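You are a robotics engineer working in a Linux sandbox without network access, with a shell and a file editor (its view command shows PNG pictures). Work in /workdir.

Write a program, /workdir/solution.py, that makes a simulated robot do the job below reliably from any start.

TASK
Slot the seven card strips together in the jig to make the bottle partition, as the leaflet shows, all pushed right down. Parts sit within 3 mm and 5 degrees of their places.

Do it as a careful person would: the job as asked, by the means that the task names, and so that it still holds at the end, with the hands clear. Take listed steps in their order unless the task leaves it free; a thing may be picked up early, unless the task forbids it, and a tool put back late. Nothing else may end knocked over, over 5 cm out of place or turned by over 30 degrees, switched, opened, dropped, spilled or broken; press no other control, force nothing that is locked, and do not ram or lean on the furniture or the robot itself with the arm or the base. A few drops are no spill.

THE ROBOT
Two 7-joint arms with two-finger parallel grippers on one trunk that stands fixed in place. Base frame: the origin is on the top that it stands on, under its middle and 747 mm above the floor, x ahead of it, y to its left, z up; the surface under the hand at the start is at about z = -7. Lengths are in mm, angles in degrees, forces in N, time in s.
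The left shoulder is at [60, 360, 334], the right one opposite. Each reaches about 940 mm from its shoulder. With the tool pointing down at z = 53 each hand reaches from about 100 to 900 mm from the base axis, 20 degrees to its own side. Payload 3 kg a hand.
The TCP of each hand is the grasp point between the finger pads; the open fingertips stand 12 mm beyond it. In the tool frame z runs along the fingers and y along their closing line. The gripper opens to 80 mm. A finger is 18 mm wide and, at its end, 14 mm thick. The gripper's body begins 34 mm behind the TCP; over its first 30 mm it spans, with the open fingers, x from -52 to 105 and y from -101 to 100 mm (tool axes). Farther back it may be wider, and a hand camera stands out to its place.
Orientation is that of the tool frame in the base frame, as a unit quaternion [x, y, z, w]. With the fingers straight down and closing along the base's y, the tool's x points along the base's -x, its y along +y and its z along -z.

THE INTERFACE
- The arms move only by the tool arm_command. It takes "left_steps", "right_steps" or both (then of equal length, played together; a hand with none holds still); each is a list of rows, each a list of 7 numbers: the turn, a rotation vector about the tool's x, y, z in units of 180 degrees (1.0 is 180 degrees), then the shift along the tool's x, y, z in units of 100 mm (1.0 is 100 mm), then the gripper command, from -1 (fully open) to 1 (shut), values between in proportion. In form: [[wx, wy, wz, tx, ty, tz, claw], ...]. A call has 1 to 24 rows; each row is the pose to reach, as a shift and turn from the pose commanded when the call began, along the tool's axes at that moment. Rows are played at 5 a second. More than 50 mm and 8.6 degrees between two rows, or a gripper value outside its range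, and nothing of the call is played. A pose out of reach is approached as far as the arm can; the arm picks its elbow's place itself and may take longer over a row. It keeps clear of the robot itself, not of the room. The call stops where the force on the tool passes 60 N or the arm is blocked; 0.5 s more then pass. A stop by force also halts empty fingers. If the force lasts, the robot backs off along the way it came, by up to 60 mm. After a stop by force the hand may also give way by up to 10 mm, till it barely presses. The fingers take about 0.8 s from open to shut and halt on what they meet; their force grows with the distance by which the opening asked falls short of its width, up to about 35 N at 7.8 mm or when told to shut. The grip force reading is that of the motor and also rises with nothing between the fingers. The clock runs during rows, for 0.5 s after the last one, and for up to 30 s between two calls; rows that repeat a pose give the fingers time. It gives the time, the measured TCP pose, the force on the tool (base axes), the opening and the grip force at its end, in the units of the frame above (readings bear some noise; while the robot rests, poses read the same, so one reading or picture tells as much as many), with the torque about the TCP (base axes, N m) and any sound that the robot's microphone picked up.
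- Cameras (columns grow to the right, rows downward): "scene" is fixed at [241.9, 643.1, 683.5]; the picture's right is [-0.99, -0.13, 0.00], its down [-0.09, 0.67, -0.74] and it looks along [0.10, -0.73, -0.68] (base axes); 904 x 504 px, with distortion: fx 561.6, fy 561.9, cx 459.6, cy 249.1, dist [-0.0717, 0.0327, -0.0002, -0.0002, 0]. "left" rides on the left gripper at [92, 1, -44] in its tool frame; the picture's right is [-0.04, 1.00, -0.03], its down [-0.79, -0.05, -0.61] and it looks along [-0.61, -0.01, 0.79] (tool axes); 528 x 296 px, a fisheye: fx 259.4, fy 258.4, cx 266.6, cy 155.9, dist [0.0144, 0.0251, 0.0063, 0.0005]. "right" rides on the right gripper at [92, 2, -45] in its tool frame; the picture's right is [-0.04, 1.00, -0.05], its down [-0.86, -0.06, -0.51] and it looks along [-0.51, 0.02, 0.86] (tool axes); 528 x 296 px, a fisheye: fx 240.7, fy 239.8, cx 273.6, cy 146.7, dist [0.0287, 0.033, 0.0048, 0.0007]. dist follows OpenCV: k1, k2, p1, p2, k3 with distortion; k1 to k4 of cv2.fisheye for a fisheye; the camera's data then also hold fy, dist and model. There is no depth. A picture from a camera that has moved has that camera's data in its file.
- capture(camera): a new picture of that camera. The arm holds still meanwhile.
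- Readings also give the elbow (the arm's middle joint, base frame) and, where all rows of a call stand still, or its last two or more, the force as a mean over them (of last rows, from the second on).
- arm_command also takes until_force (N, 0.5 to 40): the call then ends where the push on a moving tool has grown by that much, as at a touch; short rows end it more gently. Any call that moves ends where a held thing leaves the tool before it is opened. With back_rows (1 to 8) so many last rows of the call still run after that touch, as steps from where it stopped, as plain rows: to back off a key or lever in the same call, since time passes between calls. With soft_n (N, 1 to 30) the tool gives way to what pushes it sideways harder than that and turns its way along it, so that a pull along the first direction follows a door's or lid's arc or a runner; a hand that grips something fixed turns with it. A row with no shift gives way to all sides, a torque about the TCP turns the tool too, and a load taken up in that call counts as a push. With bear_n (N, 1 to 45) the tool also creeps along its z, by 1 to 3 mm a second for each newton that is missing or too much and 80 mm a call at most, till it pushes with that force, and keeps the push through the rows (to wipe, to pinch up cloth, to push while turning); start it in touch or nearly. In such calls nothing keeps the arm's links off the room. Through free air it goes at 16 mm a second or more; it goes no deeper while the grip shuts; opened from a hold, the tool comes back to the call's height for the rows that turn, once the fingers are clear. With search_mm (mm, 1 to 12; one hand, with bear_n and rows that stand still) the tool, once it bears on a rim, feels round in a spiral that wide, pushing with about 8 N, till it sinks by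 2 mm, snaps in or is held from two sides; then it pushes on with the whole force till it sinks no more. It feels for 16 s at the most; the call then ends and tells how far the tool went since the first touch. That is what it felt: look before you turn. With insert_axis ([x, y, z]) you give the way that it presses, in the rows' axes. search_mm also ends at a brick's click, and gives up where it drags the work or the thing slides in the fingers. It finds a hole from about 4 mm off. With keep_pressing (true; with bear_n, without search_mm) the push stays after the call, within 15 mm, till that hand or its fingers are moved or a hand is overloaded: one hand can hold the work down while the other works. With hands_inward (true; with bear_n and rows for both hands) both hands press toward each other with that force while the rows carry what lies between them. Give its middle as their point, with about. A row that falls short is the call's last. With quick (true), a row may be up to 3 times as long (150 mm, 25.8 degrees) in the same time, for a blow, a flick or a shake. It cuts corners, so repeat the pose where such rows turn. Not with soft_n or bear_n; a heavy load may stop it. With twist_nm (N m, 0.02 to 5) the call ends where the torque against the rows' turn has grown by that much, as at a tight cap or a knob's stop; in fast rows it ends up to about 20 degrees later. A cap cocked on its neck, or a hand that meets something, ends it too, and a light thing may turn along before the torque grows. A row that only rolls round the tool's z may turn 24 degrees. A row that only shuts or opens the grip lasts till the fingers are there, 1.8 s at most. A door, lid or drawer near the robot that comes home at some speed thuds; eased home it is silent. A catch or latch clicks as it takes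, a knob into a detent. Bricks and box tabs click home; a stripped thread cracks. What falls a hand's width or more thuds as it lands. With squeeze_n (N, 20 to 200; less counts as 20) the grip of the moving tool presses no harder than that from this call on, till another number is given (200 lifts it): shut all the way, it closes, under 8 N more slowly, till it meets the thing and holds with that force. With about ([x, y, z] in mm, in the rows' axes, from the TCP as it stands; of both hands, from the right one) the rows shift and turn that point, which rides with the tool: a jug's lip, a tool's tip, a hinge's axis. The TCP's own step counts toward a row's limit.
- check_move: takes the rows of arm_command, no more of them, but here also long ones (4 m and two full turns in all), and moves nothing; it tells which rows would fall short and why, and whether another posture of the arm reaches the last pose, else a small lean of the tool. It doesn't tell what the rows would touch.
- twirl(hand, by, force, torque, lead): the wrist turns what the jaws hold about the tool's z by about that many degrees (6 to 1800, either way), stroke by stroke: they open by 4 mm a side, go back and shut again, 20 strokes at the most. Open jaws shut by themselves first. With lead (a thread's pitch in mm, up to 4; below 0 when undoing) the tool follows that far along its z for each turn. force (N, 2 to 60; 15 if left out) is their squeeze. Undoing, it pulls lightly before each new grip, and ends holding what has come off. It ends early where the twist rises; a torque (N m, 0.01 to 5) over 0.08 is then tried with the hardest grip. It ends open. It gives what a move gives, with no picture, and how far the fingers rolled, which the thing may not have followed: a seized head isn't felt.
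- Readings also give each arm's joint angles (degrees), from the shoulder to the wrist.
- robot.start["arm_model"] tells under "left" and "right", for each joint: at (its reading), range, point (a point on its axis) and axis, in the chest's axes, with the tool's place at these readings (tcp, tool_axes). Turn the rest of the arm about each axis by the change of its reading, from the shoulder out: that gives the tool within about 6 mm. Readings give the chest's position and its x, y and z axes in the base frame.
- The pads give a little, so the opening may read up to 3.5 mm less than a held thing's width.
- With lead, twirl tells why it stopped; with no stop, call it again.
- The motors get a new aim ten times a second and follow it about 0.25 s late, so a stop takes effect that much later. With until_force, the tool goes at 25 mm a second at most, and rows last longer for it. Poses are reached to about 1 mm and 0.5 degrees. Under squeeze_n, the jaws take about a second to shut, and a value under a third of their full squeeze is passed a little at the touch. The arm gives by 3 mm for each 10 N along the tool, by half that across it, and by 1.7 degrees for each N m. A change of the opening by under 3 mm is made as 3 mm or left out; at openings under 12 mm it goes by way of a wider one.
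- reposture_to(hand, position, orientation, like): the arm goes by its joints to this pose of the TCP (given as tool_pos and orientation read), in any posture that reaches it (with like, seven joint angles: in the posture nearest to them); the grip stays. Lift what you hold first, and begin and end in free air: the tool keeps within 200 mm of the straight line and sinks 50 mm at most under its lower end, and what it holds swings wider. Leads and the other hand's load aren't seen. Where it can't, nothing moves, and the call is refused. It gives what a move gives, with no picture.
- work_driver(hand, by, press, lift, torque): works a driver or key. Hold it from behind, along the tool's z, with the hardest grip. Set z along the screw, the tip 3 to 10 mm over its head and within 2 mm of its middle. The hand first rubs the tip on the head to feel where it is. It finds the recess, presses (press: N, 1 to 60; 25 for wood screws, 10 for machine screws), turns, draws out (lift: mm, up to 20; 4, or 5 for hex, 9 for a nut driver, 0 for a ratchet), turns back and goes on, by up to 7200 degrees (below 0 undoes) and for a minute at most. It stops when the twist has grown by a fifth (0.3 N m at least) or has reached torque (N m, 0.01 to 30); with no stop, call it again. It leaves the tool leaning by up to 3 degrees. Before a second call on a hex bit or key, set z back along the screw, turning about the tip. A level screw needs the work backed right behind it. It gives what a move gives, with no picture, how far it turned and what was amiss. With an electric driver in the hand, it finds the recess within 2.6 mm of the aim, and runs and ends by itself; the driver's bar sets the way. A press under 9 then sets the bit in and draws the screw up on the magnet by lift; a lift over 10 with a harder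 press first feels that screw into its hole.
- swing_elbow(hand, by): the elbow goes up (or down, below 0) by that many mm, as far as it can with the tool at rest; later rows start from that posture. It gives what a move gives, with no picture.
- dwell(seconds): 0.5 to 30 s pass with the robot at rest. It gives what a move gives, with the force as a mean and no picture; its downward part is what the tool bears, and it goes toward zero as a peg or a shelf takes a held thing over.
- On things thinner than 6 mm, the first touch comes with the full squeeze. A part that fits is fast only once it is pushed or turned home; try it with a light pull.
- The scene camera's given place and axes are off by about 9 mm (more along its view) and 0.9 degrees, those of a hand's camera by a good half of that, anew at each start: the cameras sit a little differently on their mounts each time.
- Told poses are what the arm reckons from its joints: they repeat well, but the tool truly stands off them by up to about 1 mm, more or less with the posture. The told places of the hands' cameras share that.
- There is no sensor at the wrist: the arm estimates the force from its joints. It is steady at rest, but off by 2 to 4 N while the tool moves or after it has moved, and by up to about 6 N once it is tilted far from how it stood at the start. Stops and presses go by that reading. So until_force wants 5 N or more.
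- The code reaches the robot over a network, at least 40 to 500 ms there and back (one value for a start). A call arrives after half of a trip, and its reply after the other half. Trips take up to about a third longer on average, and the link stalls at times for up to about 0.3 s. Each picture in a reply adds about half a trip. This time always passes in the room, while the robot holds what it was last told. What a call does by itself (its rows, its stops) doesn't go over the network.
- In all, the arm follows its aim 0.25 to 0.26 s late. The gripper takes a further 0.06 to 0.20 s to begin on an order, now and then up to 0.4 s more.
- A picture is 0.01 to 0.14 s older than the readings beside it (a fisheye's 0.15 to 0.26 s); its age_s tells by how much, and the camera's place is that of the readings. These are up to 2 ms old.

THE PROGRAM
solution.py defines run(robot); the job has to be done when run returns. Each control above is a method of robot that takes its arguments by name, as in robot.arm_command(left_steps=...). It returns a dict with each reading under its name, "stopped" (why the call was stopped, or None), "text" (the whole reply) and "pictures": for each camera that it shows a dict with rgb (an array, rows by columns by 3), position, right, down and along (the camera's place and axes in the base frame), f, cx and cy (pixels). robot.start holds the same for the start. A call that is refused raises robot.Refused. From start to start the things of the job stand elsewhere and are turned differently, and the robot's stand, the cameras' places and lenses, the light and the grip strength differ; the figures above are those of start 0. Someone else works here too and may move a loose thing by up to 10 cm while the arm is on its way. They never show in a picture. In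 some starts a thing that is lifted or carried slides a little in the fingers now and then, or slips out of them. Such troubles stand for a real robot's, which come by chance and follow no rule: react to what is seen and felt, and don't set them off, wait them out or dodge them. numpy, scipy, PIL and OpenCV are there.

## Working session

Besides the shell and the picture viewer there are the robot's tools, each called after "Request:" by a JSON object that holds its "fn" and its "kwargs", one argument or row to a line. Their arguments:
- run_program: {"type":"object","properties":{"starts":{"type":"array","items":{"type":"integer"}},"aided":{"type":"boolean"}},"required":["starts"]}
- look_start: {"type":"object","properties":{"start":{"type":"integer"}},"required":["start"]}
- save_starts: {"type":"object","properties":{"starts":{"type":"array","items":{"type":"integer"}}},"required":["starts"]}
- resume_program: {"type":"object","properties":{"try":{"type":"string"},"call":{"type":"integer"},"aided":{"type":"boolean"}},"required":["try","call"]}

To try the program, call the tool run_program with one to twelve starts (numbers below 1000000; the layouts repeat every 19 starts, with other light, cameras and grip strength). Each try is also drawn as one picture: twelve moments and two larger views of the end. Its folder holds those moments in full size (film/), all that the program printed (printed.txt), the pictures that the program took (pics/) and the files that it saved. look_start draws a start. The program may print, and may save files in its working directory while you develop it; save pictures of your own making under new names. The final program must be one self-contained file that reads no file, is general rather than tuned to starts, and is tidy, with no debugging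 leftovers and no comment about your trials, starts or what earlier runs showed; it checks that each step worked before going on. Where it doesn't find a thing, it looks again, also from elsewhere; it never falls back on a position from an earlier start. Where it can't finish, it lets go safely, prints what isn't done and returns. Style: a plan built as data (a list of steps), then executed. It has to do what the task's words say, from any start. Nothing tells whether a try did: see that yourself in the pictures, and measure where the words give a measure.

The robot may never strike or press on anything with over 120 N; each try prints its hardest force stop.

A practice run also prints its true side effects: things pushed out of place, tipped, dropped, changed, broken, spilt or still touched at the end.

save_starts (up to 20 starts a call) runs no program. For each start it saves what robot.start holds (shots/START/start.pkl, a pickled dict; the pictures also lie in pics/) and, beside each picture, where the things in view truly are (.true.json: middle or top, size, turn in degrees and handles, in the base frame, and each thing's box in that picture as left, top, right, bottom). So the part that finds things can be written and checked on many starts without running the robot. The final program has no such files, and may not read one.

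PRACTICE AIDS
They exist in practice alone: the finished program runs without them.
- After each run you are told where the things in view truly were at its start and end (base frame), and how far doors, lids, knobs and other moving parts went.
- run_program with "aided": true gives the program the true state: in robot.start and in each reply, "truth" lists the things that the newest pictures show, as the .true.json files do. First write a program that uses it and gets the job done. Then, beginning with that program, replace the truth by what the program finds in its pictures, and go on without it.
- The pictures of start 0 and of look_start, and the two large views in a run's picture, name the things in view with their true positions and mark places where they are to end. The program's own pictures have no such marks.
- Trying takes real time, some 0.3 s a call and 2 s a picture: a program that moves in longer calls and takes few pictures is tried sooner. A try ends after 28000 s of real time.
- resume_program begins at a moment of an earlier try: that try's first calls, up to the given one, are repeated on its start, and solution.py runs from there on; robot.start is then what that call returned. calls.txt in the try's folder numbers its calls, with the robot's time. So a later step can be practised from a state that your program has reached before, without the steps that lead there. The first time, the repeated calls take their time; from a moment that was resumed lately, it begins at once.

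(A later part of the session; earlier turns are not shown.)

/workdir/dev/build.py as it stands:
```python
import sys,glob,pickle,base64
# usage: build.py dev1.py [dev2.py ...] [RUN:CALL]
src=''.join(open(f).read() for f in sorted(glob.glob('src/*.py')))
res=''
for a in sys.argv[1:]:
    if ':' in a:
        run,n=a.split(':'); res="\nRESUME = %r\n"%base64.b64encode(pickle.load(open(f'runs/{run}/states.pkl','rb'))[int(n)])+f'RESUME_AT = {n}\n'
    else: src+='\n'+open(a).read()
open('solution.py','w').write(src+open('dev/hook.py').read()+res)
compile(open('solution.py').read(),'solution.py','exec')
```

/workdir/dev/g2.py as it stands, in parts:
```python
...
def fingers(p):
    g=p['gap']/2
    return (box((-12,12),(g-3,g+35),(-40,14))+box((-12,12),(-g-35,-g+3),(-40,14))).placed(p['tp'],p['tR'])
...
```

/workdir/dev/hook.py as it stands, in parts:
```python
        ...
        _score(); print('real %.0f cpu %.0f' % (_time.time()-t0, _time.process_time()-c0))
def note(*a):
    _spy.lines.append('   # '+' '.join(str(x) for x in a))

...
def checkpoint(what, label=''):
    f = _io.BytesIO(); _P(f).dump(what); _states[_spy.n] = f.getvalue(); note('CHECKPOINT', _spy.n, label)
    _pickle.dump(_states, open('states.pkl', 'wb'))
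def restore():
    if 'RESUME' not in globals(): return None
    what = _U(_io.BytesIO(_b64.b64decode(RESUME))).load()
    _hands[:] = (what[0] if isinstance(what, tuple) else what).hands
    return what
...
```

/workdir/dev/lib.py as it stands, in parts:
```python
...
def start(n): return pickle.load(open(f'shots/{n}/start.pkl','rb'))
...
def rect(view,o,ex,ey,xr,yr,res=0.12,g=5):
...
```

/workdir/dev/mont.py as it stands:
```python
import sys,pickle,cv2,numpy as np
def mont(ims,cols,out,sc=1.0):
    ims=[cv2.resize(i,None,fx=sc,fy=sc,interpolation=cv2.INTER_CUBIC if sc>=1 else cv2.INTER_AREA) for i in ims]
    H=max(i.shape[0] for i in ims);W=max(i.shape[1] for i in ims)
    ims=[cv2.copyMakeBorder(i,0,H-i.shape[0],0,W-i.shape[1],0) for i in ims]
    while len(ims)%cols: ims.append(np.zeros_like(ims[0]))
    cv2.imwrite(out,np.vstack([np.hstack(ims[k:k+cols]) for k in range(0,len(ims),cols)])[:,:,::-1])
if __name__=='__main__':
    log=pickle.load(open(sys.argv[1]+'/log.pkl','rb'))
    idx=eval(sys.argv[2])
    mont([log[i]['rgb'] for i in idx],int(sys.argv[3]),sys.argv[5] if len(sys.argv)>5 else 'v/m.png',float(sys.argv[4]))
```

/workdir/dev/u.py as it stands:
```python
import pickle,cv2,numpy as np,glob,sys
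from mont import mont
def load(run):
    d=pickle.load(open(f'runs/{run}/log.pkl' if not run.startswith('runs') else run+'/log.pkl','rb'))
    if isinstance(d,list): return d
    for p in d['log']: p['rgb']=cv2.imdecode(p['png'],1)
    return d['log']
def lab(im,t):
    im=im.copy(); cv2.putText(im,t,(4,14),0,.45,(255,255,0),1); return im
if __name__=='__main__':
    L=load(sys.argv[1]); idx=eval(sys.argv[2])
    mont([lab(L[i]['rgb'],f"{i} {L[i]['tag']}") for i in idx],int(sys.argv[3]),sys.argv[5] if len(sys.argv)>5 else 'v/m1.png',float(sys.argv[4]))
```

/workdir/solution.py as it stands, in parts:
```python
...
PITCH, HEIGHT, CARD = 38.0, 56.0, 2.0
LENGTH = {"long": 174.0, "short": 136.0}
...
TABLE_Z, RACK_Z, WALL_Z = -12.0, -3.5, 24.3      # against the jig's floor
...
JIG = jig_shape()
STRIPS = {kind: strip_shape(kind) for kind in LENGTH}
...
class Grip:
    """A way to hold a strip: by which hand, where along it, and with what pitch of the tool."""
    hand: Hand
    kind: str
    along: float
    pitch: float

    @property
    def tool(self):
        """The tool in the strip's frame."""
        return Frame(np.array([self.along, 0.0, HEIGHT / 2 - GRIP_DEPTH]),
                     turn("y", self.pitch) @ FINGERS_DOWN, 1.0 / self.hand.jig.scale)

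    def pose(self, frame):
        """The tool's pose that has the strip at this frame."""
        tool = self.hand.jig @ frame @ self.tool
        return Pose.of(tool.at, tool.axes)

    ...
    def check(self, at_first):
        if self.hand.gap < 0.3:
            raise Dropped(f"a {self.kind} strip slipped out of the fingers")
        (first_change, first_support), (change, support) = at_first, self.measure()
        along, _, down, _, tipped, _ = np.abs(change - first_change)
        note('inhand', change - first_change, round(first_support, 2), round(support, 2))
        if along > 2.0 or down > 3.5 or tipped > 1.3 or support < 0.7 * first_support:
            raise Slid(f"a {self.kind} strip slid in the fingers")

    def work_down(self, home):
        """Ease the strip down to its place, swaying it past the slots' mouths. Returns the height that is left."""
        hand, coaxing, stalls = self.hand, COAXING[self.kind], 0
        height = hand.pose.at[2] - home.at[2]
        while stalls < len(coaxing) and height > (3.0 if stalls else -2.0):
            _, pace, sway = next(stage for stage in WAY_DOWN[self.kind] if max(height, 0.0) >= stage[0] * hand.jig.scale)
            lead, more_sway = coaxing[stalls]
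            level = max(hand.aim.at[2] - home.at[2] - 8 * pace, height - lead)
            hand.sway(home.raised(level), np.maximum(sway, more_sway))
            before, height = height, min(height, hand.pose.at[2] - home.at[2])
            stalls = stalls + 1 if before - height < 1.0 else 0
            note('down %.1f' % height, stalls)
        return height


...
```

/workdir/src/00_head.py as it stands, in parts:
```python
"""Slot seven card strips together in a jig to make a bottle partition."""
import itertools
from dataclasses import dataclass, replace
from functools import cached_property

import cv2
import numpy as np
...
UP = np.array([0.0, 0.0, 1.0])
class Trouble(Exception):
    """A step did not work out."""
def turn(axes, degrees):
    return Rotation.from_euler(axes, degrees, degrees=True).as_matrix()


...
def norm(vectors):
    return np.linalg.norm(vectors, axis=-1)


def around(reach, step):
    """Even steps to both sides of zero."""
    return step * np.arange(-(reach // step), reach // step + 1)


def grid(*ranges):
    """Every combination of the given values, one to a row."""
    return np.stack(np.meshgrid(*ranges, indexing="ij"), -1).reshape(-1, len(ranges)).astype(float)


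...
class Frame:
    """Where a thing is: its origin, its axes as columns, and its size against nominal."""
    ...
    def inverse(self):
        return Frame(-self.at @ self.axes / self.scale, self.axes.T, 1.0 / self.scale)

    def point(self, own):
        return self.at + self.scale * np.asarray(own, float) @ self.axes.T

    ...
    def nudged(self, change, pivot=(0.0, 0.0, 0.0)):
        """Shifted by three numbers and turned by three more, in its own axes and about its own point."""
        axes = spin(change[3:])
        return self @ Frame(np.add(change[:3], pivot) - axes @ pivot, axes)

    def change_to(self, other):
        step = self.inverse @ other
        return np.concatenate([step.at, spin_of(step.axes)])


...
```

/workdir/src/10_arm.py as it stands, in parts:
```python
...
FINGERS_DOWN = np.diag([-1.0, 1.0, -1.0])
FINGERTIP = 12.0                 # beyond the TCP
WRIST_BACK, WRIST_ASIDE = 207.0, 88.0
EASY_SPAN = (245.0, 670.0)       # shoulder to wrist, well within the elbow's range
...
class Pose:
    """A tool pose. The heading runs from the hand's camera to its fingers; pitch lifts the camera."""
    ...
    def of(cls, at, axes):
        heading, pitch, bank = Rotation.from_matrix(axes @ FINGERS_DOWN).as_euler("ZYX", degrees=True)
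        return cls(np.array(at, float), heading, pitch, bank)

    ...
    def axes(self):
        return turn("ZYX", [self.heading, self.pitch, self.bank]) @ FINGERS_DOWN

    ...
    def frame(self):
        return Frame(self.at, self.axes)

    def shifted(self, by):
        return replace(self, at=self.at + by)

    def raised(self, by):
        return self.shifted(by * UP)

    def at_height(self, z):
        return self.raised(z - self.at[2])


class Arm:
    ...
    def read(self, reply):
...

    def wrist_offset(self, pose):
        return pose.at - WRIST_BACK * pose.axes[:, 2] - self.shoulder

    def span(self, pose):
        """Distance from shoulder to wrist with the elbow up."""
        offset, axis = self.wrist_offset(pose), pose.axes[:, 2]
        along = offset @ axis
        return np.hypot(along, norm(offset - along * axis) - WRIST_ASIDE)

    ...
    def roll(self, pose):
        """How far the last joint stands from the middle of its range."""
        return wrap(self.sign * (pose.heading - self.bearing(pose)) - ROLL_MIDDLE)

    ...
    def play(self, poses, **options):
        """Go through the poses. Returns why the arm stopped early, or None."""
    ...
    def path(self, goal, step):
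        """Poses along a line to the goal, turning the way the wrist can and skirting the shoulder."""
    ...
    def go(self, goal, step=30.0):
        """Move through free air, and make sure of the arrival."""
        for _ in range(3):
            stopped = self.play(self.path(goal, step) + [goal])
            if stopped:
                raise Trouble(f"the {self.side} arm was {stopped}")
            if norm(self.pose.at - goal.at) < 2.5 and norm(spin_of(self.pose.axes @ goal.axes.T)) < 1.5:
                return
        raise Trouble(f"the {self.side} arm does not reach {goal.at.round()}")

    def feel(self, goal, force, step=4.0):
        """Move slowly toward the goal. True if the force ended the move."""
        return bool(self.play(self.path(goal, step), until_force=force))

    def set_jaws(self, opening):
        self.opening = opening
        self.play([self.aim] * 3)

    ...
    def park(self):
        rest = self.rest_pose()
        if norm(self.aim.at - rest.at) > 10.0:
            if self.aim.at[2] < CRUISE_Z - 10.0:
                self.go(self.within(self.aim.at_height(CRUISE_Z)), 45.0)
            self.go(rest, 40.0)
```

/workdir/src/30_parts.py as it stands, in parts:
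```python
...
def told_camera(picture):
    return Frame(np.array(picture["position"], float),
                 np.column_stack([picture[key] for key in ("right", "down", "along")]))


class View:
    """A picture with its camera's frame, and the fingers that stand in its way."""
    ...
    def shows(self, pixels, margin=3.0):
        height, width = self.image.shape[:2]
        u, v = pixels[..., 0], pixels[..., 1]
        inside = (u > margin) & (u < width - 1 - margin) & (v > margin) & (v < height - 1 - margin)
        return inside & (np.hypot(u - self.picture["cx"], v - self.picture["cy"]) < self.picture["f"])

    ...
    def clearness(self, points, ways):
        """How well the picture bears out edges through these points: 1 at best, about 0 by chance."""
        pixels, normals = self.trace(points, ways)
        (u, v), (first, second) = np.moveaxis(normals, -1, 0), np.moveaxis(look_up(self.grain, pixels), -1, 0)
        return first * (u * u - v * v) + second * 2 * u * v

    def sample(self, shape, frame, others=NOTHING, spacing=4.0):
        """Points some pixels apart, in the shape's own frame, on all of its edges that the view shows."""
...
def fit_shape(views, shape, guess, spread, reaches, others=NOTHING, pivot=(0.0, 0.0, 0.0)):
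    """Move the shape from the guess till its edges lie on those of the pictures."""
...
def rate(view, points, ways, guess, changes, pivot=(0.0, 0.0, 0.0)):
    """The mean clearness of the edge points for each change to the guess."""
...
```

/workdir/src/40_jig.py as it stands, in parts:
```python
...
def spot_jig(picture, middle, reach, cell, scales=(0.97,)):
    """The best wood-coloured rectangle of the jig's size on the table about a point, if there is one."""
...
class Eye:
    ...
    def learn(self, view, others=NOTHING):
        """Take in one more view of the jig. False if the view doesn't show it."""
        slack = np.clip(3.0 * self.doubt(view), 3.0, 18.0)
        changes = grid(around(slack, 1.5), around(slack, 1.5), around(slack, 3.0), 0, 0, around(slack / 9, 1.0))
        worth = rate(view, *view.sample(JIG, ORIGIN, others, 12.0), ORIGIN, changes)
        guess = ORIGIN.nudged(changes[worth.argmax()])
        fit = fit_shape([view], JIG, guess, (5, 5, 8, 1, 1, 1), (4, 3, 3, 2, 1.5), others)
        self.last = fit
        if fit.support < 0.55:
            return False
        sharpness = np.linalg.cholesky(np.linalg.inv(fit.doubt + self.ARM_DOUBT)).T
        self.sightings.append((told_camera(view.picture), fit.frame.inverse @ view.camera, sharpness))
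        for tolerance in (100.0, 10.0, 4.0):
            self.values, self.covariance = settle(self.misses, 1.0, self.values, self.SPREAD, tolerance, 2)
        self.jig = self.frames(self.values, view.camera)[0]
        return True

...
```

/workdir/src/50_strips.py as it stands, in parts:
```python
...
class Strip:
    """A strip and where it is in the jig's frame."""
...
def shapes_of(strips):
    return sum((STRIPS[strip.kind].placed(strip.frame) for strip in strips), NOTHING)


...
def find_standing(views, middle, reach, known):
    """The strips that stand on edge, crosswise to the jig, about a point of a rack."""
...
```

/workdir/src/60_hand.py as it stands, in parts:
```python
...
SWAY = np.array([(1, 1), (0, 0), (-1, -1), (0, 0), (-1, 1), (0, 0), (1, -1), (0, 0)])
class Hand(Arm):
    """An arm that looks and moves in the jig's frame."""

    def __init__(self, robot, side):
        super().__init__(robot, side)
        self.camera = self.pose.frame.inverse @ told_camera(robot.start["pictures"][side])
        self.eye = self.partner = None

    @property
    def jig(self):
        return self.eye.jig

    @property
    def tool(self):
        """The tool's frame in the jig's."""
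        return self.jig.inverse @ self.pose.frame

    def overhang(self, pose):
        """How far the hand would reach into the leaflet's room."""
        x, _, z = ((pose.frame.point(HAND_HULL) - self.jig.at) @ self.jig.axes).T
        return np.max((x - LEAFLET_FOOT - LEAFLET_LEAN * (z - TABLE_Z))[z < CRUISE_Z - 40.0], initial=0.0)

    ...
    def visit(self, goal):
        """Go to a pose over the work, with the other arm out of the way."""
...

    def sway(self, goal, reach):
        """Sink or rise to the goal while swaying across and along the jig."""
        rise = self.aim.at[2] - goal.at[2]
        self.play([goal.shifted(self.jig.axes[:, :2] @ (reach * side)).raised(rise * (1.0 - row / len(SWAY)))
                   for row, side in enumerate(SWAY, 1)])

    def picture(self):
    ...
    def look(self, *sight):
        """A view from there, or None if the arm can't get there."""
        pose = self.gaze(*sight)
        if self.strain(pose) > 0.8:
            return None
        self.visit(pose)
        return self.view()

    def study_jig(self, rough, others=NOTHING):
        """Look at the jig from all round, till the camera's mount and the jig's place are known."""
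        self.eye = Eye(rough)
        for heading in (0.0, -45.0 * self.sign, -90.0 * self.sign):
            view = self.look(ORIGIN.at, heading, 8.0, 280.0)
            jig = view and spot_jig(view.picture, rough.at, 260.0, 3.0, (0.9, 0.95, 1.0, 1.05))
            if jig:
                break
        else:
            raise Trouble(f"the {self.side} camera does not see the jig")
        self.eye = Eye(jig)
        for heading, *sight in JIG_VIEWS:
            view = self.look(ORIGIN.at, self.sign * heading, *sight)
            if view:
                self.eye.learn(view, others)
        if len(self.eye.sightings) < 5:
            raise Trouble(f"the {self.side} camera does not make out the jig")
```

View /workdir/v/m1.png

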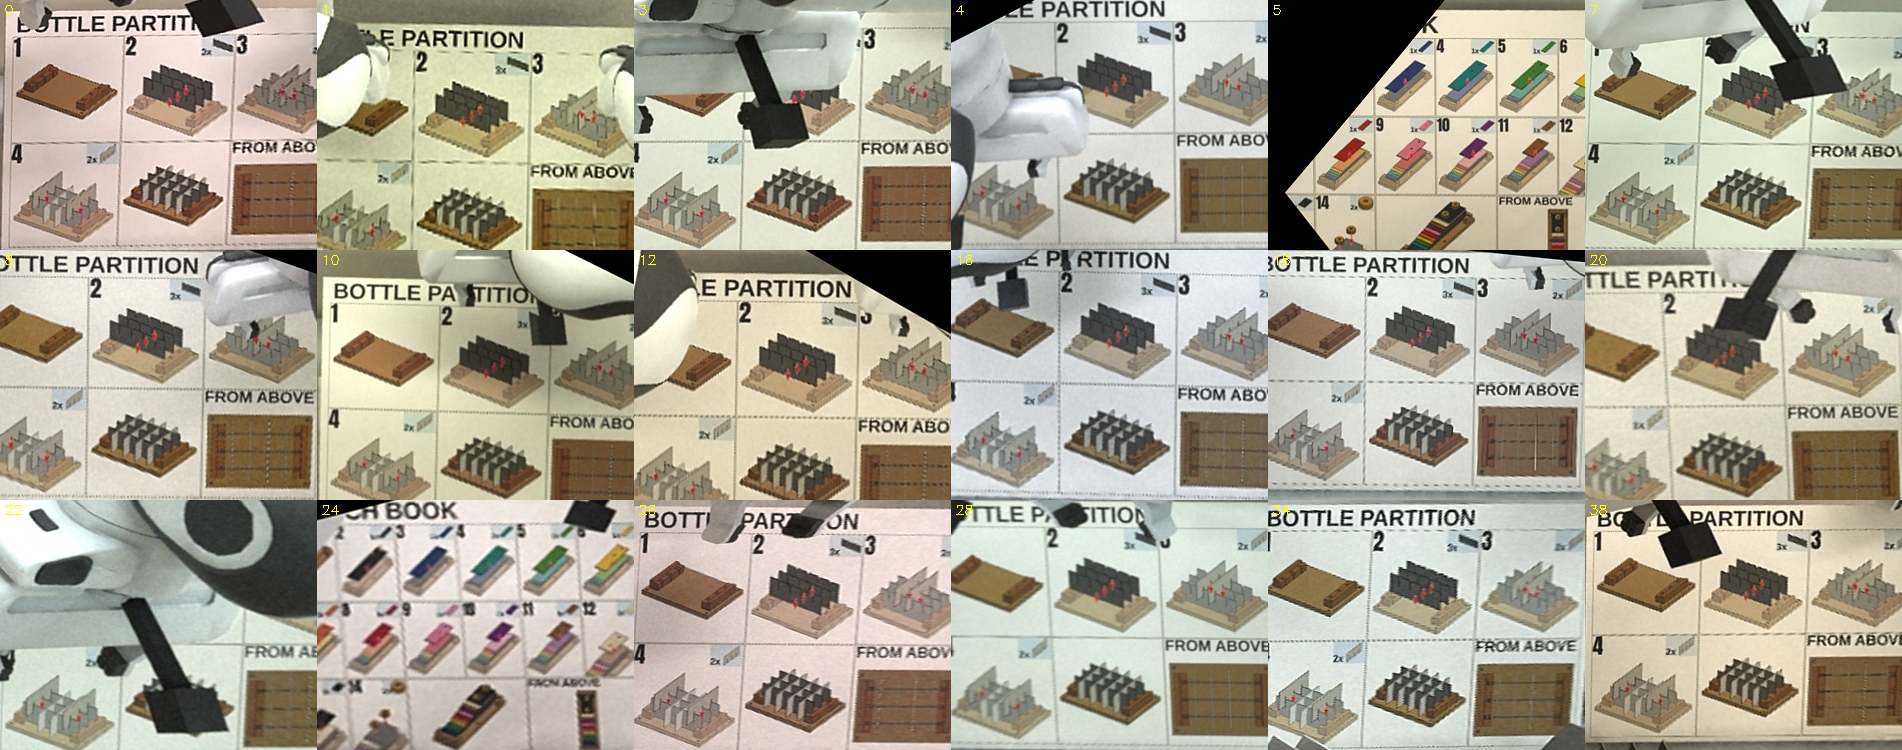

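```bash
cd /workdir && cp -r src old/src_v1 && python3 - <<'EOF'
import re
def sub(f,a,b):
    s=open(f).read(); assert a in s,(f,a); open(f,'w').write(s.replace(a,b))
sub('src/40_jig.py',"        self.last = fit\n","")
sub('src/30_parts.py',"        return first * (u * u - v * v) + second * 2 * u * v\n","        return (first * (u * u - v * v) + second * 2 * u * v) * self.shows(pixels)\n")
s=open('src/50_strips.py').read()
s+='''

def fit_seated(views, place, others):
    """Fit a strip that stands at its place in the jig, or somewhat above it."""
    shape, obstacles = STRIPS[place.kind], JIG + shapes_of(others)
    changes = grid(0, around(1.0, 0.5), np.arange(-1.0, 30.0, 0.5), 0, around(8.0, 1.0), 0)
    worth = sum(rate(view, *view.sample(shape, place.frame, obstacles), place.frame, changes) for view in views)
    guess = place.frame.nudged(changes[worth.argmax()])
    return fit_shape(views, shape, guess, (1, 1, 1, 1.5, 1, 0.5), (2, 2, 1.5), obstacles)
'''
open('src/50_strips.py','w').write(s)
EOF
cat > src/70_load.py <<'EOF'


# ---------------------------------------------------------------- a strip in the hand

GRIP_DEPTH = 11.0       # of the TCP under the strip's top edge
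JAWS = 14.0             # an opening that fits between neighbouring strips
LIFT = 90.0             # a carried strip clears all others
ALONG = {"long": (0.0, PITCH, -PITCH), "short": (PITCH / 2, -PITCH / 2)}      # grips that stay clear of the slots

# Heights over its place: where a strip first meets something, and from where on it stands by itself.
ENTRY = {"long": 25.0, "short": 57.0}
CAUGHT = {"long": 13.0, "short": 46.0}
# The way down, in stages: till what height, at how many mm a row, and with what sway across and along the jig.
WAY_DOWN = {"long": [(12.0, 0.4, (2.0, 2.0)), (0.0, 1.5, (0.0, 0.0))],
            "short": [(41.0, 0.75, (0.0, 1.8)), (29.0, 1.2, (0.0, 0.0)), (17.0, 0.4, (0.0, 2.0)),
                      (0.0, 0.75, (0.0, 1.0))]}
# What to try while a strip gets no further: by how much the aim may run ahead of it, and the sway.
COAXING = {"long": [(5.0, (0, 0)), (2.0, (3, 3)), (4.0, (3, 3)), (1.0, (4, 4)), (5.0, (3, 3))],
           "short": [(11.0, (0, 0)), (12.0, (0, 3)), (5.0, (0, 4)), (13.0, (2, 3)), (3.0, (3, 4)), (15.0, (0, 3.5))]}


def half_turned(frame, turned):
    return frame.nudged([0, 0, 0, 0, 0, 180.0 * turned])


@dataclass(frozen=True, eq=False)
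class Grip:
    """A way to hold a strip: by which hand, where along it, and with what pitch of the tool."""
    hand: Hand
    kind: str
    along: float
    pitch: float

    @property
    def tool(self):
        """The tool in the strip's frame."""
        return Frame(np.array([self.along, 0.0, HEIGHT / 2 - GRIP_DEPTH]),
                     turn("y", self.pitch) @ FINGERS_DOWN, 1.0 / self.hand.jig.scale)

    def pose(self, frame):
        """The tool's pose that has the strip at this frame."""
        tool = self.hand.jig @ frame @ self.tool
        return Pose.of(tool.at, tool.axes)

    def cost(self, *frames):
        poses = [self.pose(frame) for frame in frames]
        strain = max(self.hand.strain(pose.raised(by)) for pose in poses for by in (0.0, LIFT))
        return (10.0 * strain + 100.0 * (strain > 1.0) + abs(self.pitch) / 10.0 + abs(self.along - 5.0) / 10.0
                + sum(self.hand.overhang(pose) + abs(self.hand.span(pose) - 470.0) / 300.0 for pose in poses))


class Load:
    """A strip between the fingers, from the grasp to the release."""

    def __init__(self, grip, frame):
        self.hand = hand = grip.hand
        self.kind, self.source, self.way_up = grip.kind, grip.pose(frame), hand.jig.axes @ frame.axes[:, 2]
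        hand.opening = JAWS
        hand.visit(self.drawn(65.0))
        hand.go(self.drawn(28.0))
        if hand.feel(self.source, 10.0) and norm(hand.pose.at - self.source.at) > 3.0:
            raise Trouble(f"the fingers met something on their way round a {self.kind} strip")
        hand.set_jaws(0.0)
        self.grip = replace(grip, along=frame.inverse.point(hand.tool.at)[0])
        self.first_offset, self.first_gap = self.offset(), hand.gap
        if not 0.5 * CARD < hand.gap < 1.5 * CARD:
            hand.set_jaws(JAWS)
            raise Trouble(f"the fingers did not get hold of a {self.kind} strip")

    def drawn(self, by):
        """The tool's pose with the strip drawn so far out of its rack."""
        return self.source.shifted(by * self.way_up)

    def offset(self):
        """How far the hand's camera shows the strip off its place in the fingers."""
        view, meant = self.hand.view(), self.hand.tool @ self.grip.tool.inverse
        return meant.change_to(fit_shape([view], STRIPS[self.kind], meant, (1.5, 0.5, 2, 0.3, 2, 0.3),
                                         (6, 4, 3, 2, 1.5), pivot=self.grip.tool.at).frame)

    def check_by_feel(self):
        """The pads sink deeper into a strip that has slid partly out from between them."""
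        if not self.hand.holds:
            raise Trouble(f"a {self.kind} strip slipped out of the fingers")
        if self.hand.gap < self.first_gap - 0.25:
            raise Trouble(f"a {self.kind} strip slid in the fingers")

    def check_by_sight(self):
        along, _, down, _, tipped, _ = np.abs(self.offset() - self.first_offset)
        note('inhand %.1f %.1f %.1f' % (along, down, tipped))  #dev
        self.check_by_feel()
        if along > 3.0 or down > 4.5 or tipped > 2.5:
            raise Trouble(f"a {self.kind} strip shifted in the fingers")

    def carry_to(self, home):
        hand = self.hand
        hand.go(self.drawn(20.0), 5.0)
        self.check_by_feel()
        hand.go(self.drawn(20.0).raised(LIFT - 20.0), 15.0)
        self.check_by_feel()
        hand.visit(home.raised(LIFT))
        self.check_by_feel()
        met = hand.feel(home.raised(ENTRY[self.kind] + 4.0), 8.0)
        self.check_by_sight()
        if met:
            raise Trouble(f"a {self.kind} strip met something over the jig")

    def put_back(self):
        """Stand the strip in its rack again, by feel."""
        hand = self.hand
        if norm((hand.aim.at - self.source.at)[:2]) > 20.0:
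            hand.go(hand.aim.at_height(self.source.at[2] + LIFT), 15.0)
            hand.visit(self.drawn(20.0).raised(LIFT - 20.0))
        if not hand.feel(self.drawn(20.0), 8.0):
            hand.feel(self.source, 8.0, 2.0)
        hand.set_jaws(JAWS)

    def work_down(self, home):
        """Ease the strip down to its place, swaying it past the slots' mouths, and let go of it."""
        hand, coaxing, stalls = self.hand, COAXING[self.kind], 0
        height = hand.pose.at[2] - home.at[2]
        while hand.holds and stalls < len(coaxing) and height > (3.0 if stalls else 0.0):
            pace, sway = next(how for till, *how in WAY_DOWN[self.kind] if height >= till * hand.jig.scale)
            lead, more_sway = coaxing[stalls]
            level = max(hand.aim.at[2] - home.at[2] - len(SWAY) * pace, height - lead)
            hand.sway(home.raised(level), np.maximum(sway, more_sway))
            before, height = height, min(height, hand.pose.at[2] - home.at[2])
            stalls = stalls + 1 if before - height < 1.0 else 0
            note('down %.1f' % height, stalls)  #dev
        say(f'{self.kind[0]}{hand.side[0].upper()}{height:.1f}')  #dev
        if height > CAUGHT[self.kind] * hand.jig.scale:
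            self.check_by_feel()
            raise Trouble(f"a {self.kind} strip did not go into its slots")
        hand.play([home.raised(height + 0.5)] * 2)
        hand.set_jaws(JAWS)
        hand.go(home.raised(max(height, 0.0) + 60.0), 15.0)
EOF
cat > src/80_job.py <<'EOF'


# ---------------------------------------------------------------- the job

RACK_Y = 207.0          # a rack stands about here, beyond each end of the jig
PRESS_N = 38.0


class Job:
    """The two hands, the strips that still stand loose, and those that are in the jig."""

    def __init__(self, robot):
        self.robot = robot
        self.hands = left, right = Hand(robot, "left"), Hand(robot, "right")
        left.partner, right.partner = right, left
        self.loose, self.seated = [], []

    @property
    def busy_hand(self):
        return min(self.hands, key=lambda hand: hand.aim.at[2])

    def find_jig(self):
        self.robot.tag = 'jig'  #dev
        rough = spot_jig(self.robot.start["pictures"]["scene"], np.array([350.0, 0.0, 5.0]), 700.0, 6.0)
        self.clear_hands()
        for hand in self.hands:
            hand.study_jig(rough)

    def find_strips(self):
        self.robot.tag = 'rack'  #dev
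        self.loose = []
        for hand in (self.busy_hand, self.busy_hand.partner):
            middle = (0.0, RACK_Y * hand.sign)
            views = hand.looks([*middle, 50.0], [(0, 8, 190, -125), (0, 8, 190, 125)])
            self.loose += find_standing(views, middle, (100.0, 80.0), self.seated)
        note('found', [(s.kind, s.frame.at) for s in self.loose])  #dev

    def choose(self, strips, place):
        """The easiest way to bring one of the strips to the place: the strip, the grip, and its frames at both ends."""
        options = [(strip, Grip(hand, strip.kind, along, pitch),
                    half_turned(strip.frame, turned), half_turned(place.frame, laid_turned))
                   for strip in strips for hand, along, pitch, turned, laid_turned in itertools.product(
                       self.hands, ALONG[strip.kind], (0.0, 10.0, 20.0, -8.0), (False, True), (False, True))]
        return min(options, key=lambda option: option[1].cost(*option[2:]) + abs(option[2].yaw) / 180.0
                   + 0.5 * (option[1].hand is not self.busy_hand))

    def pick(self, place):
        """Take hold of a strip for the place, after a last look at it. Returns it with the tool's pose there."""
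        if not any(strip.kind == place.kind for strip in self.loose):
            self.find_strips()
        strips = [strip for strip in self.loose if strip.kind == place.kind]
        if not strips:
            raise Lost(f"no {place.kind} strip is to be found")
        strip, grip, *_ = self.choose(strips, place)
        self.loose.remove(strip)
        self.robot.tag = 'strip'  #dev
        views = grip.hand.looks(strip.frame.at + 25.0 * UP, [(0, 12, 165, -95), (0, 12, 165, 95)])
        seen = find_standing(views, strip.frame.at[:2], (45.0, 5.0), self.loose + self.seated)
        if not seen or seen[0].kind != place.kind:
            raise Trouble(f"a {place.kind} strip no longer stands where it did")
        _, grip, source, target = self.choose(seen[:1], place)
        note('plan', strip.kind, source.at, grip.hand.side, grip.along, grip.pitch, round(source.yaw), round(target.yaw), strip.frame.change_to(seen[0].frame))  #dev
        self.robot.tag = f'held {grip.kind} {grip.along:.2f} {grip.pitch}'  #dev
        load = Load(grip, source)
        return load, load.grip.pose(target)

    def slot_in(self, place):
        for _ in range(8):
            try:
                self.bring(*self.pick(place))
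                self.seated.append(place)
                return
            except Lost:
                raise
            except Trouble as trouble:
                print(f"{trouble}; looking again")
                self.loose = []
                checkpoint(self, 'trouble')  #dev
        raise Trouble(f"no {place.kind} strip would go in")

    def bring(self, load, home):
        try:
            load.carry_to(home)
            load.work_down(home)
        except Trouble:
            if load.hand.holds:
                load.put_back()
            raise

    def push_down(self, place):
        """Press on the strip's top edge with shut fingers, till it is felt to be right down all along."""
        for _ in range(3):
            heights = [self.press(place.frame.point([along, 0.0, HEIGHT / 2])) for along in (0.0, -PITCH, PITCH)]
            say('p' + ','.join('%.1f' % h for h in heights))  #dev
            if max(heights[1:]) < 1.5:
                return
        raise Trouble(f"a {place.kind} strip stays {max(heights):.0f} mm high")

    def press(self, point):
        """Press on a point of the jig's frame. Returns how far over it the fingertips stay."""
        options = [(hand, Pose(hand.jig.point(point) + FINGERTIP * UP, hand.jig.yaw + heading))
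                   for hand in self.hands for heading in range(-180, 180, 45)]
        hand, flush = min(options, key=lambda option: option[0].effort(option[1]))
        return hand.press(flush, PRESS_N)

    def inspect(self):
        """Look the partition over, and press again what has come up meanwhile."""
        self.robot.tag = 'inspect'  #dev
        for _ in range(4):
            high = [place for place, rise in self.rises(self.seated) if rise > 1.8]
            if not high:
                return
            for place in high:
                self.push_down(place)
        if any(rise > 3.0 for _, rise in self.rises(self.seated)):
            raise Trouble("a strip does not stay down")

    def rises(self, places):
        """For each place, how far the higher end of its strip stands above it."""
        views = self.busy_hand.looks(30.0 * UP, [(0, 30, 175, -70), (0, 0, 175, 70), (-90, 10, 185, 0)])
        for place in places:
            fit = fit_seated(views, place, [other for other in self.seated if other is not place])
            ends = [[end * LENGTH[place.kind] / 2, 0.0, 0.0] for end in (1, -1)]
            note('seated', place.kind, place.frame.change_to(fit.frame), round(fit.support, 2))  #dev
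            yield place, np.max((fit.frame.point(ends) - place.frame.point(ends))[:, 2]) * (place.kind == "short")

    def clear_hands(self):
        for hand in (self.busy_hand, self.busy_hand.partner):
            hand.park()

    def let_go(self):
        """Set down whatever a hand still holds, and take both hands out of the way."""
        for hand in self.hands:
            if hand.holds:
                hand.feel(hand.aim.at_height(hand.jig.at[2] + TABLE_Z + 2.0 * FINGERTIP), 8.0, 2.0)
                hand.set_jaws(JAWS)
        self.clear_hands()


class Lost(Trouble):
    """A thing is nowhere to be found."""


# ---------------------------------------------------------------- the plan

@dataclass(frozen=True)
class Step:
    words: str
    action: Callable
    arguments: tuple = ()


# The leaflet's steps: the long strips with their slots up, then the inner and the outer short ones with theirs down.
LEAFLET = [("long", [("far", PITCH, 0.0), ("middle", 0.0, 0.0), ("near", -PITCH, 0.0)]),
           ("short", [("inner left", 0.0, 0.5 * PITCH), ("inner right", 0.0, -0.5 * PITCH)]),
           ("short", [("outer left", 0.0, 1.5 * PITCH), ("outer right", 0.0, -1.5 * PITCH)])]


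def make_plan():
    plan = [Step("find the jig", Job.find_jig), Step("find the strips", Job.find_strips)]
    for kind, places in LEAFLET:
        for name, x, y in places:
            place = Strip(kind, Frame.level([x, y, HEIGHT / 2], 90.0 if kind == "long" else 0.0))
            plan.append(Step(f"slot in the {name} {kind} strip", Job.slot_in, (place,)))
            if kind == "short":
                plan.append(Step(f"push the {name} {kind} strip right down", Job.push_down, (place,)))
        plan.append(Step("check that all strips so far are right down", Job.inspect))
    return plan + [Step("take the hands clear", Job.clear_hands)]


def run(robot):
    job, plan = restore() or Job(robot), make_plan()  #dev
#final    job, plan = Job(robot), make_plan()
    for number, step in enumerate(plan):
        if number < getattr(job, 'number', 0): continue  #dev
        job.number = number; checkpoint(job, step.words)  #dev
        try:
            step.action(job, *step.arguments)
        except (Trouble, robot.Refused) as trouble:
            print(f"Stopped: {trouble}.")
#final            print("Not done: " + "; ".join(rest.words for rest in plan[number:]) + ".")
            with suppress(Trouble, robot.Refused):
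                job.let_go()
            return
    print("The partition is made, with all seven strips right down.")
EOF
python3 - <<'EOF'
def sub(f,a,b):
    s=open(f).read(); assert a in s,(f,a); open(f,'w').write(s.replace(a,b))
sub('src/00_head.py',"import itertools\n","import itertools\nfrom contextlib import suppress\n")
sub('src/00_head.py',"from functools import cached_property\n","from functools import cached_property\nfrom typing import Callable\n")
sub('src/10_arm.py','''    def wrist_offset(self, pose):''','''    @property
    def holds(self):
        return self.opening == 0.0 and self.gap > 0.25

    def wrist_offset(self, pose):''')
sub('src/10_arm.py','''raise Trouble(f"the {self.side} arm was {stopped}")''','''raise Trouble(f"the {self.side} arm was stopped: {stopped.split('): ')[-1]}")''')
sub('src/60_hand.py','''    def sway(self, goal, reach):
        """Sink or rise to the goal while swaying across and along the jig."""
        rise = self.aim.at[2] - goal.at[2]
        self.play([goal.shifted(self.jig.axes[:, :2] @ (reach * side)).raised(rise * (1.0 - row / len(SWAY)))
                   for row, side in enumerate(SWAY, 1)])
''','''    def effort(self, pose):
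        """How hard it is to get to the pose and to work there."""
        return (10.0 * self.strain(pose) + self.overhang(pose) + norm(pose.at - self.aim.at) / 200.0
                + abs(self.roll(pose) - self.roll(self.aim)) / 180.0)

    def sway(self, goal, reach, **options):
        """Sink or rise to the goal while swaying across and along the jig."""
        rise = self.aim.at[2] - goal.at[2]
        self.play([goal.shifted(self.jig.axes[:, :2] @ (reach * side)).raised(rise * (1.0 - row / len(SWAY)))
                   for row, side in enumerate(SWAY, 1)], **options)

    def press(self, flush, force):
        """Bear down toward the pose with shut fingers, swaying if need be. Returns the height that is left."""
        self.opening = 0.0
        if norm((self.aim.at - flush.at)[:2]) > 2.2 * PITCH or self.aim.at[2] > flush.at[2] + 90.0:
            self.visit(flush.raised(50.0))
        self.go(flush.at_height(self.aim.at[2]))
        self.feel(flush.raised(-2.0), 7.0, 2.0)
        first = height = self.pose.at[2] - flush.at[2]
        for reach in (0.0, 1.5, 2.5, 2.5):
            self.sway(flush.at_height(self.aim.at[2]), np.array([0.0, reach]), bear_n=force)
            self.aim = flush.at_height(self.pose.at[2])
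            height = self.pose.at[2] - flush.at[2]
            if height < 1.5:
                break
        self.go(flush.raised(2.0 * first + 12.0), 10.0)
        return height
''')
sub('src/60_hand.py','''    def study_jig(self''','''    def looks(self, target, sights):
        """Views of a point of the jig's frame. The sights are those of the left hand; the right one mirrors them."""
        views = [self.look(target, self.sign * heading, slant, distance, self.sign * aside)
                 for heading, slant, distance, aside in sights]
        return [view for view in views if view]

    def study_jig(self''')
s=open('dev/build.py').read()
s=s.replace("res=''\n","""res=''
if sys.argv[1:]==['final']:
    src=''.join(l[6:] if l.startswith('#final') else l for l in src.splitlines(True) if not l.rstrip().endswith('#dev'))
    open('solution.py','w').write(src); compile(src,'solution.py','exec'); sys.exit()
""")
open('dev/build.py','w').write(s)
sub('dev/hook.py',"def note(*a):","def say(t): print(t, end=' ')\ndef note(*a):")
EOF
grep -n "bear" runs/027_start3/trace.txt | head -3; grep -A1 -m3 bear runs/027_start3/trace.txt | cut -c1-150; python3 dev/build.py
```

```text
11:457 t841 arm l [0.2 17.9 68.1] h-0.1 p-0.2 b0.1 F[-4.7 0.5 19.6] g0.0 in[0.6 0.7 -39.6] t1 bear_=20  
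17:463 t852 arm l [0.5 -20.0 69.3] h-0.2 p-0.1 b0.0 F[-2.8 3.4 19.7] g0.0 in[0.2 0.6 -39.8] t2 bear_=20  
23:469 t862 arm l [-0.1 55.9 68.0] h-0.2 p0.0 b0.0 F[-5.5 5.2 21.9] g0.0 in[0.0 -0.2 -39.5] t0 bear_=20  
457 t841 arm l [0.2 17.9 68.1] h-0.1 p-0.2 b0.1 F[-4.7 0.5 19.6] g0.0 in[0.6 0.7 -39.6] t1 bear_=20  
458 t842 arm l [-0.7 20.3 75.0] h-0.1 p0.3 b-0.2 F[0.3 -1.1 -2.0] g0.0 in[1.5 -1.6 -45.5] t0   
--
463 t852 arm l [0.5 -20.0 69.3] h-0.2 p-0.1 b0.0 F[-2.8 3.4 19.7] g0.0 in[0.2 0.6 -39.8] t2 bear_=20  
464 t853 arm l [0.0 -18.1 73.8] h0.3 p0.1 b0.1 F[-1.5 0.5 -1.8] g0.0 in[0.7 -1.3 -44.3] t1   
--
469 t862 arm l [-0.1 55.9 68.0] h-0.2 p0.0 b0.0 F[-5.5 5.2 21.9] g0.0 in[0.0 -0.2 -39.5] t0 bear_=20  
470 t864 arm l [-0.4 57.1 74.8] h0.1 p0.0 b0.0 F[0.7 0.3 -1.1] g0.0 in[0.3 -1.5 -45.3] t1   
```

```bash
cd /workdir && cat > dev/ed.py <<'EOF'
def sub(f,a,b):
    s=open(f).read(); assert s.count(a)==1,(f,a,s.count(a)); open(f,'w').write(s.replace(a,b))
EOF
python3 - <<'EOF'
exec(open('dev/ed.py').read())
sub('src/60_hand.py',"self.aim = flush.at_height(self.pose.at[2])\n","self.aim = flush.at_height(self.pose.at[2] - GIVE * self.force[2])\n")
sub('src/10_arm.py',"WRIST_BACK, WRIST_ASIDE =","GIVE = 0.33                      # mm along the tool for each newton\nWRIST_BACK, WRIST_ASIDE =")
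EOF
python3 dev/build.py
```

```text
(no output)
```

Request:
{"fn": "run_program", "kwargs": {
  "starts": [40,41],
  "aided": true
}}

```text
start 40: the program ran to its end; ended at 385 s after 200 calls; force stops 0; side effects: none; picture: runs/028_start40/film.png
truly, at the start (base frame, mm): 
truly, at the end (base frame, mm): long strip middle [346.0, 110.0, 30.0], turned 95.0 degrees; long strip middle [382.0, 113.0, 30.0], turned 95.0 degrees; long strip middle [330.0, 232.0, -1.0], turned 5.0 degrees; short strip middle [360.0, -46.0, 26.0], turned 5.0 degrees; short strip middle [363.0, -78.0, 26.0], turned 5.0 degrees; short strip middle [366.0, -111.0, 26.0], turned 5.0 degrees; short strip middle [369.0, -143.0, 26.0], turned 5.0 degrees; orange swatch middle [371.0, 607.0, 11.0], turned -84.0 degrees; blue swatch middle [379.0, 531.0, 11.0], turned -85.0 degrees; leaflet middle [567.0, 710.0, 117.0], turned -83.0 degrees; green swatch middle [388.0, 452.0, 11.0], turned -85.0 degrees; red swatch middle [223.0, 595.0, 11.0], turned -71.0 degrees; cream swatch middle [188.0, 514.0, 11.0], turned -89.0 degrees; purple swatch middle [233.0, 442.0, 11.0], turned -85.0 degrees; title cover middle [186.0, 765.0, 11.0], turned -85.0 degrees; binding nut middle [125.0, 687.0, -3.0], turned 141.0 degrees
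the right arm was stopped: the held thing left the tool; the commanded pose is now the measured one; looking again
lR1.2 lR1.0 Stopped: no long strip is to be found.

END l1,1,27/0 l37,0,27/0 l-4,124,-4/75 s1,-156,23/0 s1,-188,23/0 s1,-221,23/0 s1,-253,23/0
real 317 cpu 12

start 41: the program ran to its end; ended at 261 s after 177 calls; force stops 0; side effects: none; picture: runs/028_start41/film.png
truly, at the start (base frame, mm): long strip middle [375.0, 314.0, 34.0], turned -3.0 degrees; long strip middle [373.0, 280.0, 34.0], turned -3.0 degrees; long strip middle [372.0, 246.0, 34.0], turned -3.0 degrees; short strip middle [355.0, -74.0, 34.0], turned -3.0 degrees; short strip middle [354.0, -108.0, 34.0], turned -3.0 degrees; short strip middle [352.0, -141.0, 34.0], turned -3.0 degrees; short strip middle [350.0, -175.0, 34.0], turned -3.0 degrees; green swatch middle [465.0, 406.0, 17.0], turned -85.0 degrees; blue swatch middle [456.0, 493.0, 17.0], turned -93.0 degrees; spine cloth roll middle [593.0, 350.0, 11.0], turned -103.0 degrees; leaflet middle [645.0, 66.0, 134.0], turned -93.0 degrees; purple swatch middle [299.0, 425.0, 17.0], turned -93.0 degrees; cut board pile middle [606.0, -298.0, 15.0], turned 118.0 degrees; orange swatch middle [460.0, 564.0, 17.0], turned -93.0 degrees; cream swatch middle [269.0, 501.0, 17.0], turned -91.0 degrees; red swatch middle [295.0, 584.0, 17.0], turned -103.0 degrees
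truly, at the end (base frame, mm): long strip middle [342.0, 93.0, 49.0], turned 86.0 degrees; long strip middle [364.0, 81.0, 38.0], turned 87.0 degrees; long strip middle [401.0, 79.0, 38.0], turned 87.0 degrees; short strip middle [355.0, -74.0, 34.0], turned -3.0 degrees; short strip middle [354.0, -108.0, 34.0], turned -3.0 degrees; short strip middle [352.0, -141.0, 34.0], turned -3.0 degrees; short strip middle [350.0, -175.0, 34.0], turned -3.0 degrees; orange swatch middle [460.0, 564.0, 17.0], turned -93.0 degrees; red swatch middle [295.0, 584.0, 17.0], turned -103.0 degrees; blue swatch middle [456.0, 493.0, 17.0], turned -93.0 degrees; cream swatch middle [269.0, 501.0, 17.0], turned -91.0 degrees; title cover middle [298.0, 751.0, 17.0], turned -93.0 degrees; purple swatch middle [299.0, 425.0, 17.0], turned -93.0 degrees; leaflet middle [668.0, 643.0, 134.0], turned -91.0 degrees; binding nut middle [234.0, 667.0, 3.0], turned 49.0 degrees; green swatch middle [465.0, 406.0, 17.0], turned -85.0 degrees
lR0.3 lR0.5 the right arm was stopped: the held thing left the tool; the commanded pose is now the measured one; looking again
Stopped: no long strip is to be found.

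END l-22,11,39/53 l1,1,28/3 l38,0,28/0 s0,-155,24/0 s1,-189,24/0 s1,-222,24/0 s0,-256,24/0
real 240 cpu 10
```

```bash
cd /workdir && for r in 40 41; do grep -B7 -A3 "held thing" runs/028_start$r/trace.txt | cut -c1-230; echo; done; python3 - <<'EOF'
import sys; sys.path.insert(0,'dev')
from u import *
ims=[]
for r in (40,41):
    L=load(f'028_start{r}'); ims+=[lab(p['rgb'],f"{r} {p['n']}") for p in L[-4:]]
mont(ims,4,'v/m1.png',0.9)
EOF
```

```text
95 t172 arm r [0.1 167.6 66.8] h-0.1 p-0.1 b-0.3 F[0.2 0.8 -0.5] g14.2   
96 t174 arm r [-0.0 167.4 39.2] h-0.1 p-0.1 b-0.3 F[-0.0 -0.3 -0.2] g14.2 until=10.0  
97 t176 arm r [0.2 167.3 39.5] h-0.2 p-0.1 b-0.3 F[-0.3 -0.2 -0.3] g1.9 in[0.1 -0.4 -16.5] t0   
98 t177 arm r [0.2 167.3 39.5] h-0.2 p-0.1 b-0.3 F[-0.2 -0.2 0.2] g1.9 in[0.1 -0.4 -16.5] t0   
99 capture right #26 held long 0.00 0.0
100 t180 arm r [1.1 167.9 59.3] h-0.1 p-0.1 b-0.3 F[-0.4 -0.3 -1.7] g1.9 in[0.2 -0.1 -16.3] t0   
101 t182 arm r [0.6 167.7 130.2] h-0.1 p0.4 b-0.4 F[-0.6 0.4 -0.8] g1.9 in[0.7 0.1 -16.2] t1   
102 t184 arm r [10.8 119.3 130.6] h26.4 p-0.2 b0.2 F[-0.2 0.7 -0.9] g0.0 NEWl[-3.7 123.1 -4.0] y0 t75  STOP  the held thing left the tool; the comma 
   # CHECKPOINT 102 trouble
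103 t187 arm r [40.9 -76.5 159.6] h0.0 p23.1 b0.1 F[-0.4 1.5 0.2] g0.0   
104 t188 arm r [40.8 -76.3 159.6] h0.2 p23.1 b0.1 F[-0.3 1.1 0.2] g0.0   

152 t224 arm r [0.5 233.9 69.3] h-0.4 p-0.1 b0.0 F[-0.8 0.3 1.8] g14.1   
153 t226 arm r [0.1 233.8 41.9] h0.1 p0.2 b-0.1 F[-2.0 -0.3 0.1] g14.1 until=10.0  
154 t227 arm r [0.0 233.7 41.6] h0.1 p0.2 b-0.1 F[-2.0 -0.3 0.1] g1.9 in[0.2 0.1 -17.1] t0   
155 t228 arm r [0.0 233.7 41.6] h0.1 p0.2 b-0.1 F[-2.1 -0.2 0.1] g1.9 in[0.2 0.1 -17.1] t0   
156 capture right #33 held long 0.00 0.0
157 t230 arm r [0.9 233.2 61.4] h0.1 p0.2 b-0.1 F[-1.8 -0.5 -1.4] g1.9 in[0.4 -0.4 -17.9] t0   
158 t232 arm r [0.1 233.3 131.3] h0.1 p0.2 b-0.1 F[0.6 -0.1 -0.8] g1.9 in[0.1 -0.5 -17.8] t0   
159 t235 arm r [-37.8 -0.4 134.1] h89.9 p-0.2 b0.0 F[-0.9 0.1 -0.5] g0.0 NEWl[-16.4 10.6 43.5] y86 t51 NEWl[1.1 0.5 28.5] y89 t3  STOP  the held thing left the tool; the comma 
   # CHECKPOINT 159 trouble
160 t238 arm r [28.6 -74.7 151.2] h-0.3 p29.9 b-0.4 F[-1.9 -0.2 -0.1] g0.0 NEWl[-21.5 11.4 39.5] y88 t53   
161 t239 arm r [28.6 -74.6 151.2] h-0.1 p29.9 b-0.3 F[-1.9 -0.2 -0.2] g0.0   
```

View /workdir/v/m1.png

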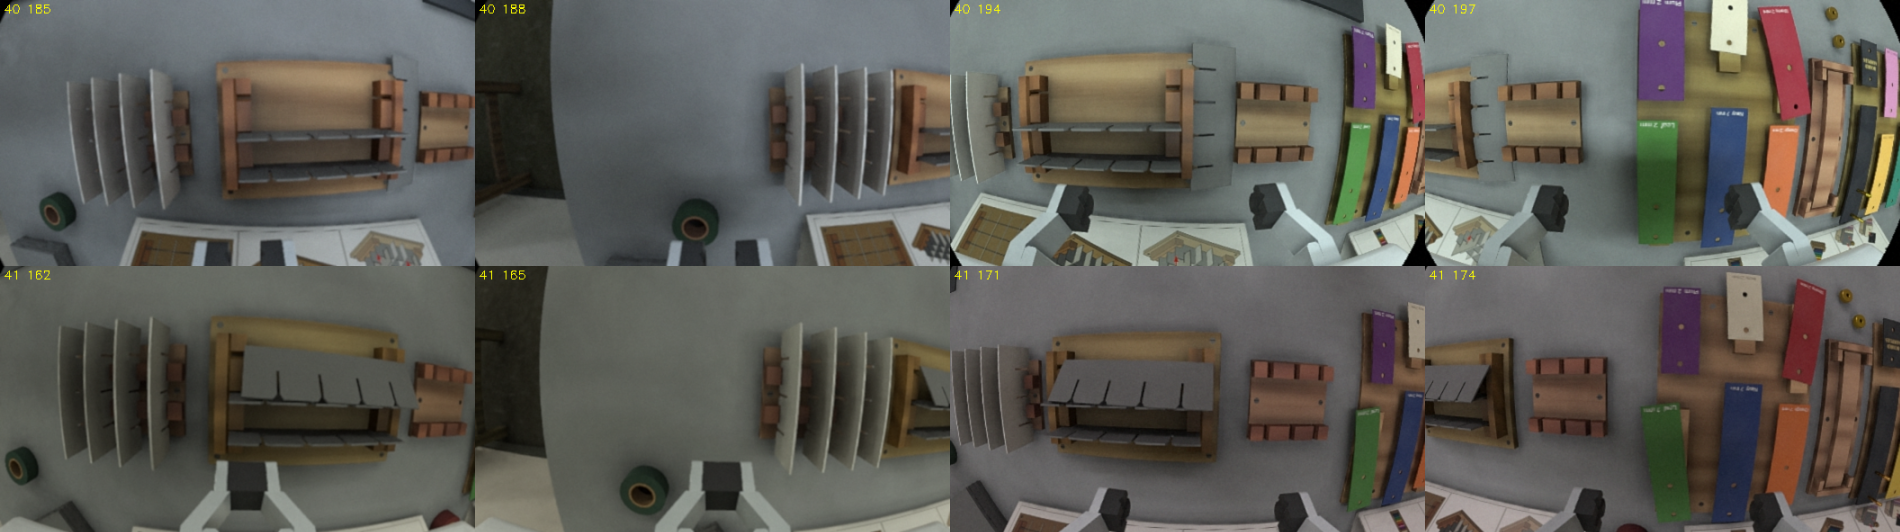

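```bash
cd /workdir && cat > dev/a5.py <<'EOF'
exec(open('dev/lib.py').read())
ims=[]
for n in range(19):
    p=start(n)['pictures']['scene']; v=View(p,told_camera(p))
    J=spot_jig(p,np.array([350.,0,5]),700,6)
    print(n,J.at[:2].round(),round(J.yaw),end='; ')
    if n in(0,2,7,12):
        ims.append(lab(rect(v,np.array([0,0,0.]),(0,-1,0),(1,0,0),(-500,600),(-150,600),1.2,100),str(n)))
mont(ims,2,'v/m1.png',1.0)
EOF
python3 dev/a5.py
```

```text
0 [314.  36.] -14; 1 [296.  42.] 0; 2 [344. 108.] 6; 3 [374.  78.] -2; 4 [ 374. -108.] 6; 5 [ 338. -414.] 14; 6 [ 290. -126.] -14; 7 [314. -24.] -8; 8 [332. -18.] -8; 9 [314. 120.] 12; 10 [266.  18.] -10; 11 [314.  48.] 6; 12 [290.   6.] 2; 13 [290.  30.] -4; 14 [ 278. -120.] -10; 15 [332.   6.] -2; 16 [ 320. -102.] -10; 17 [356. -30.] 10; 18 [290.  36.] -12; 
```

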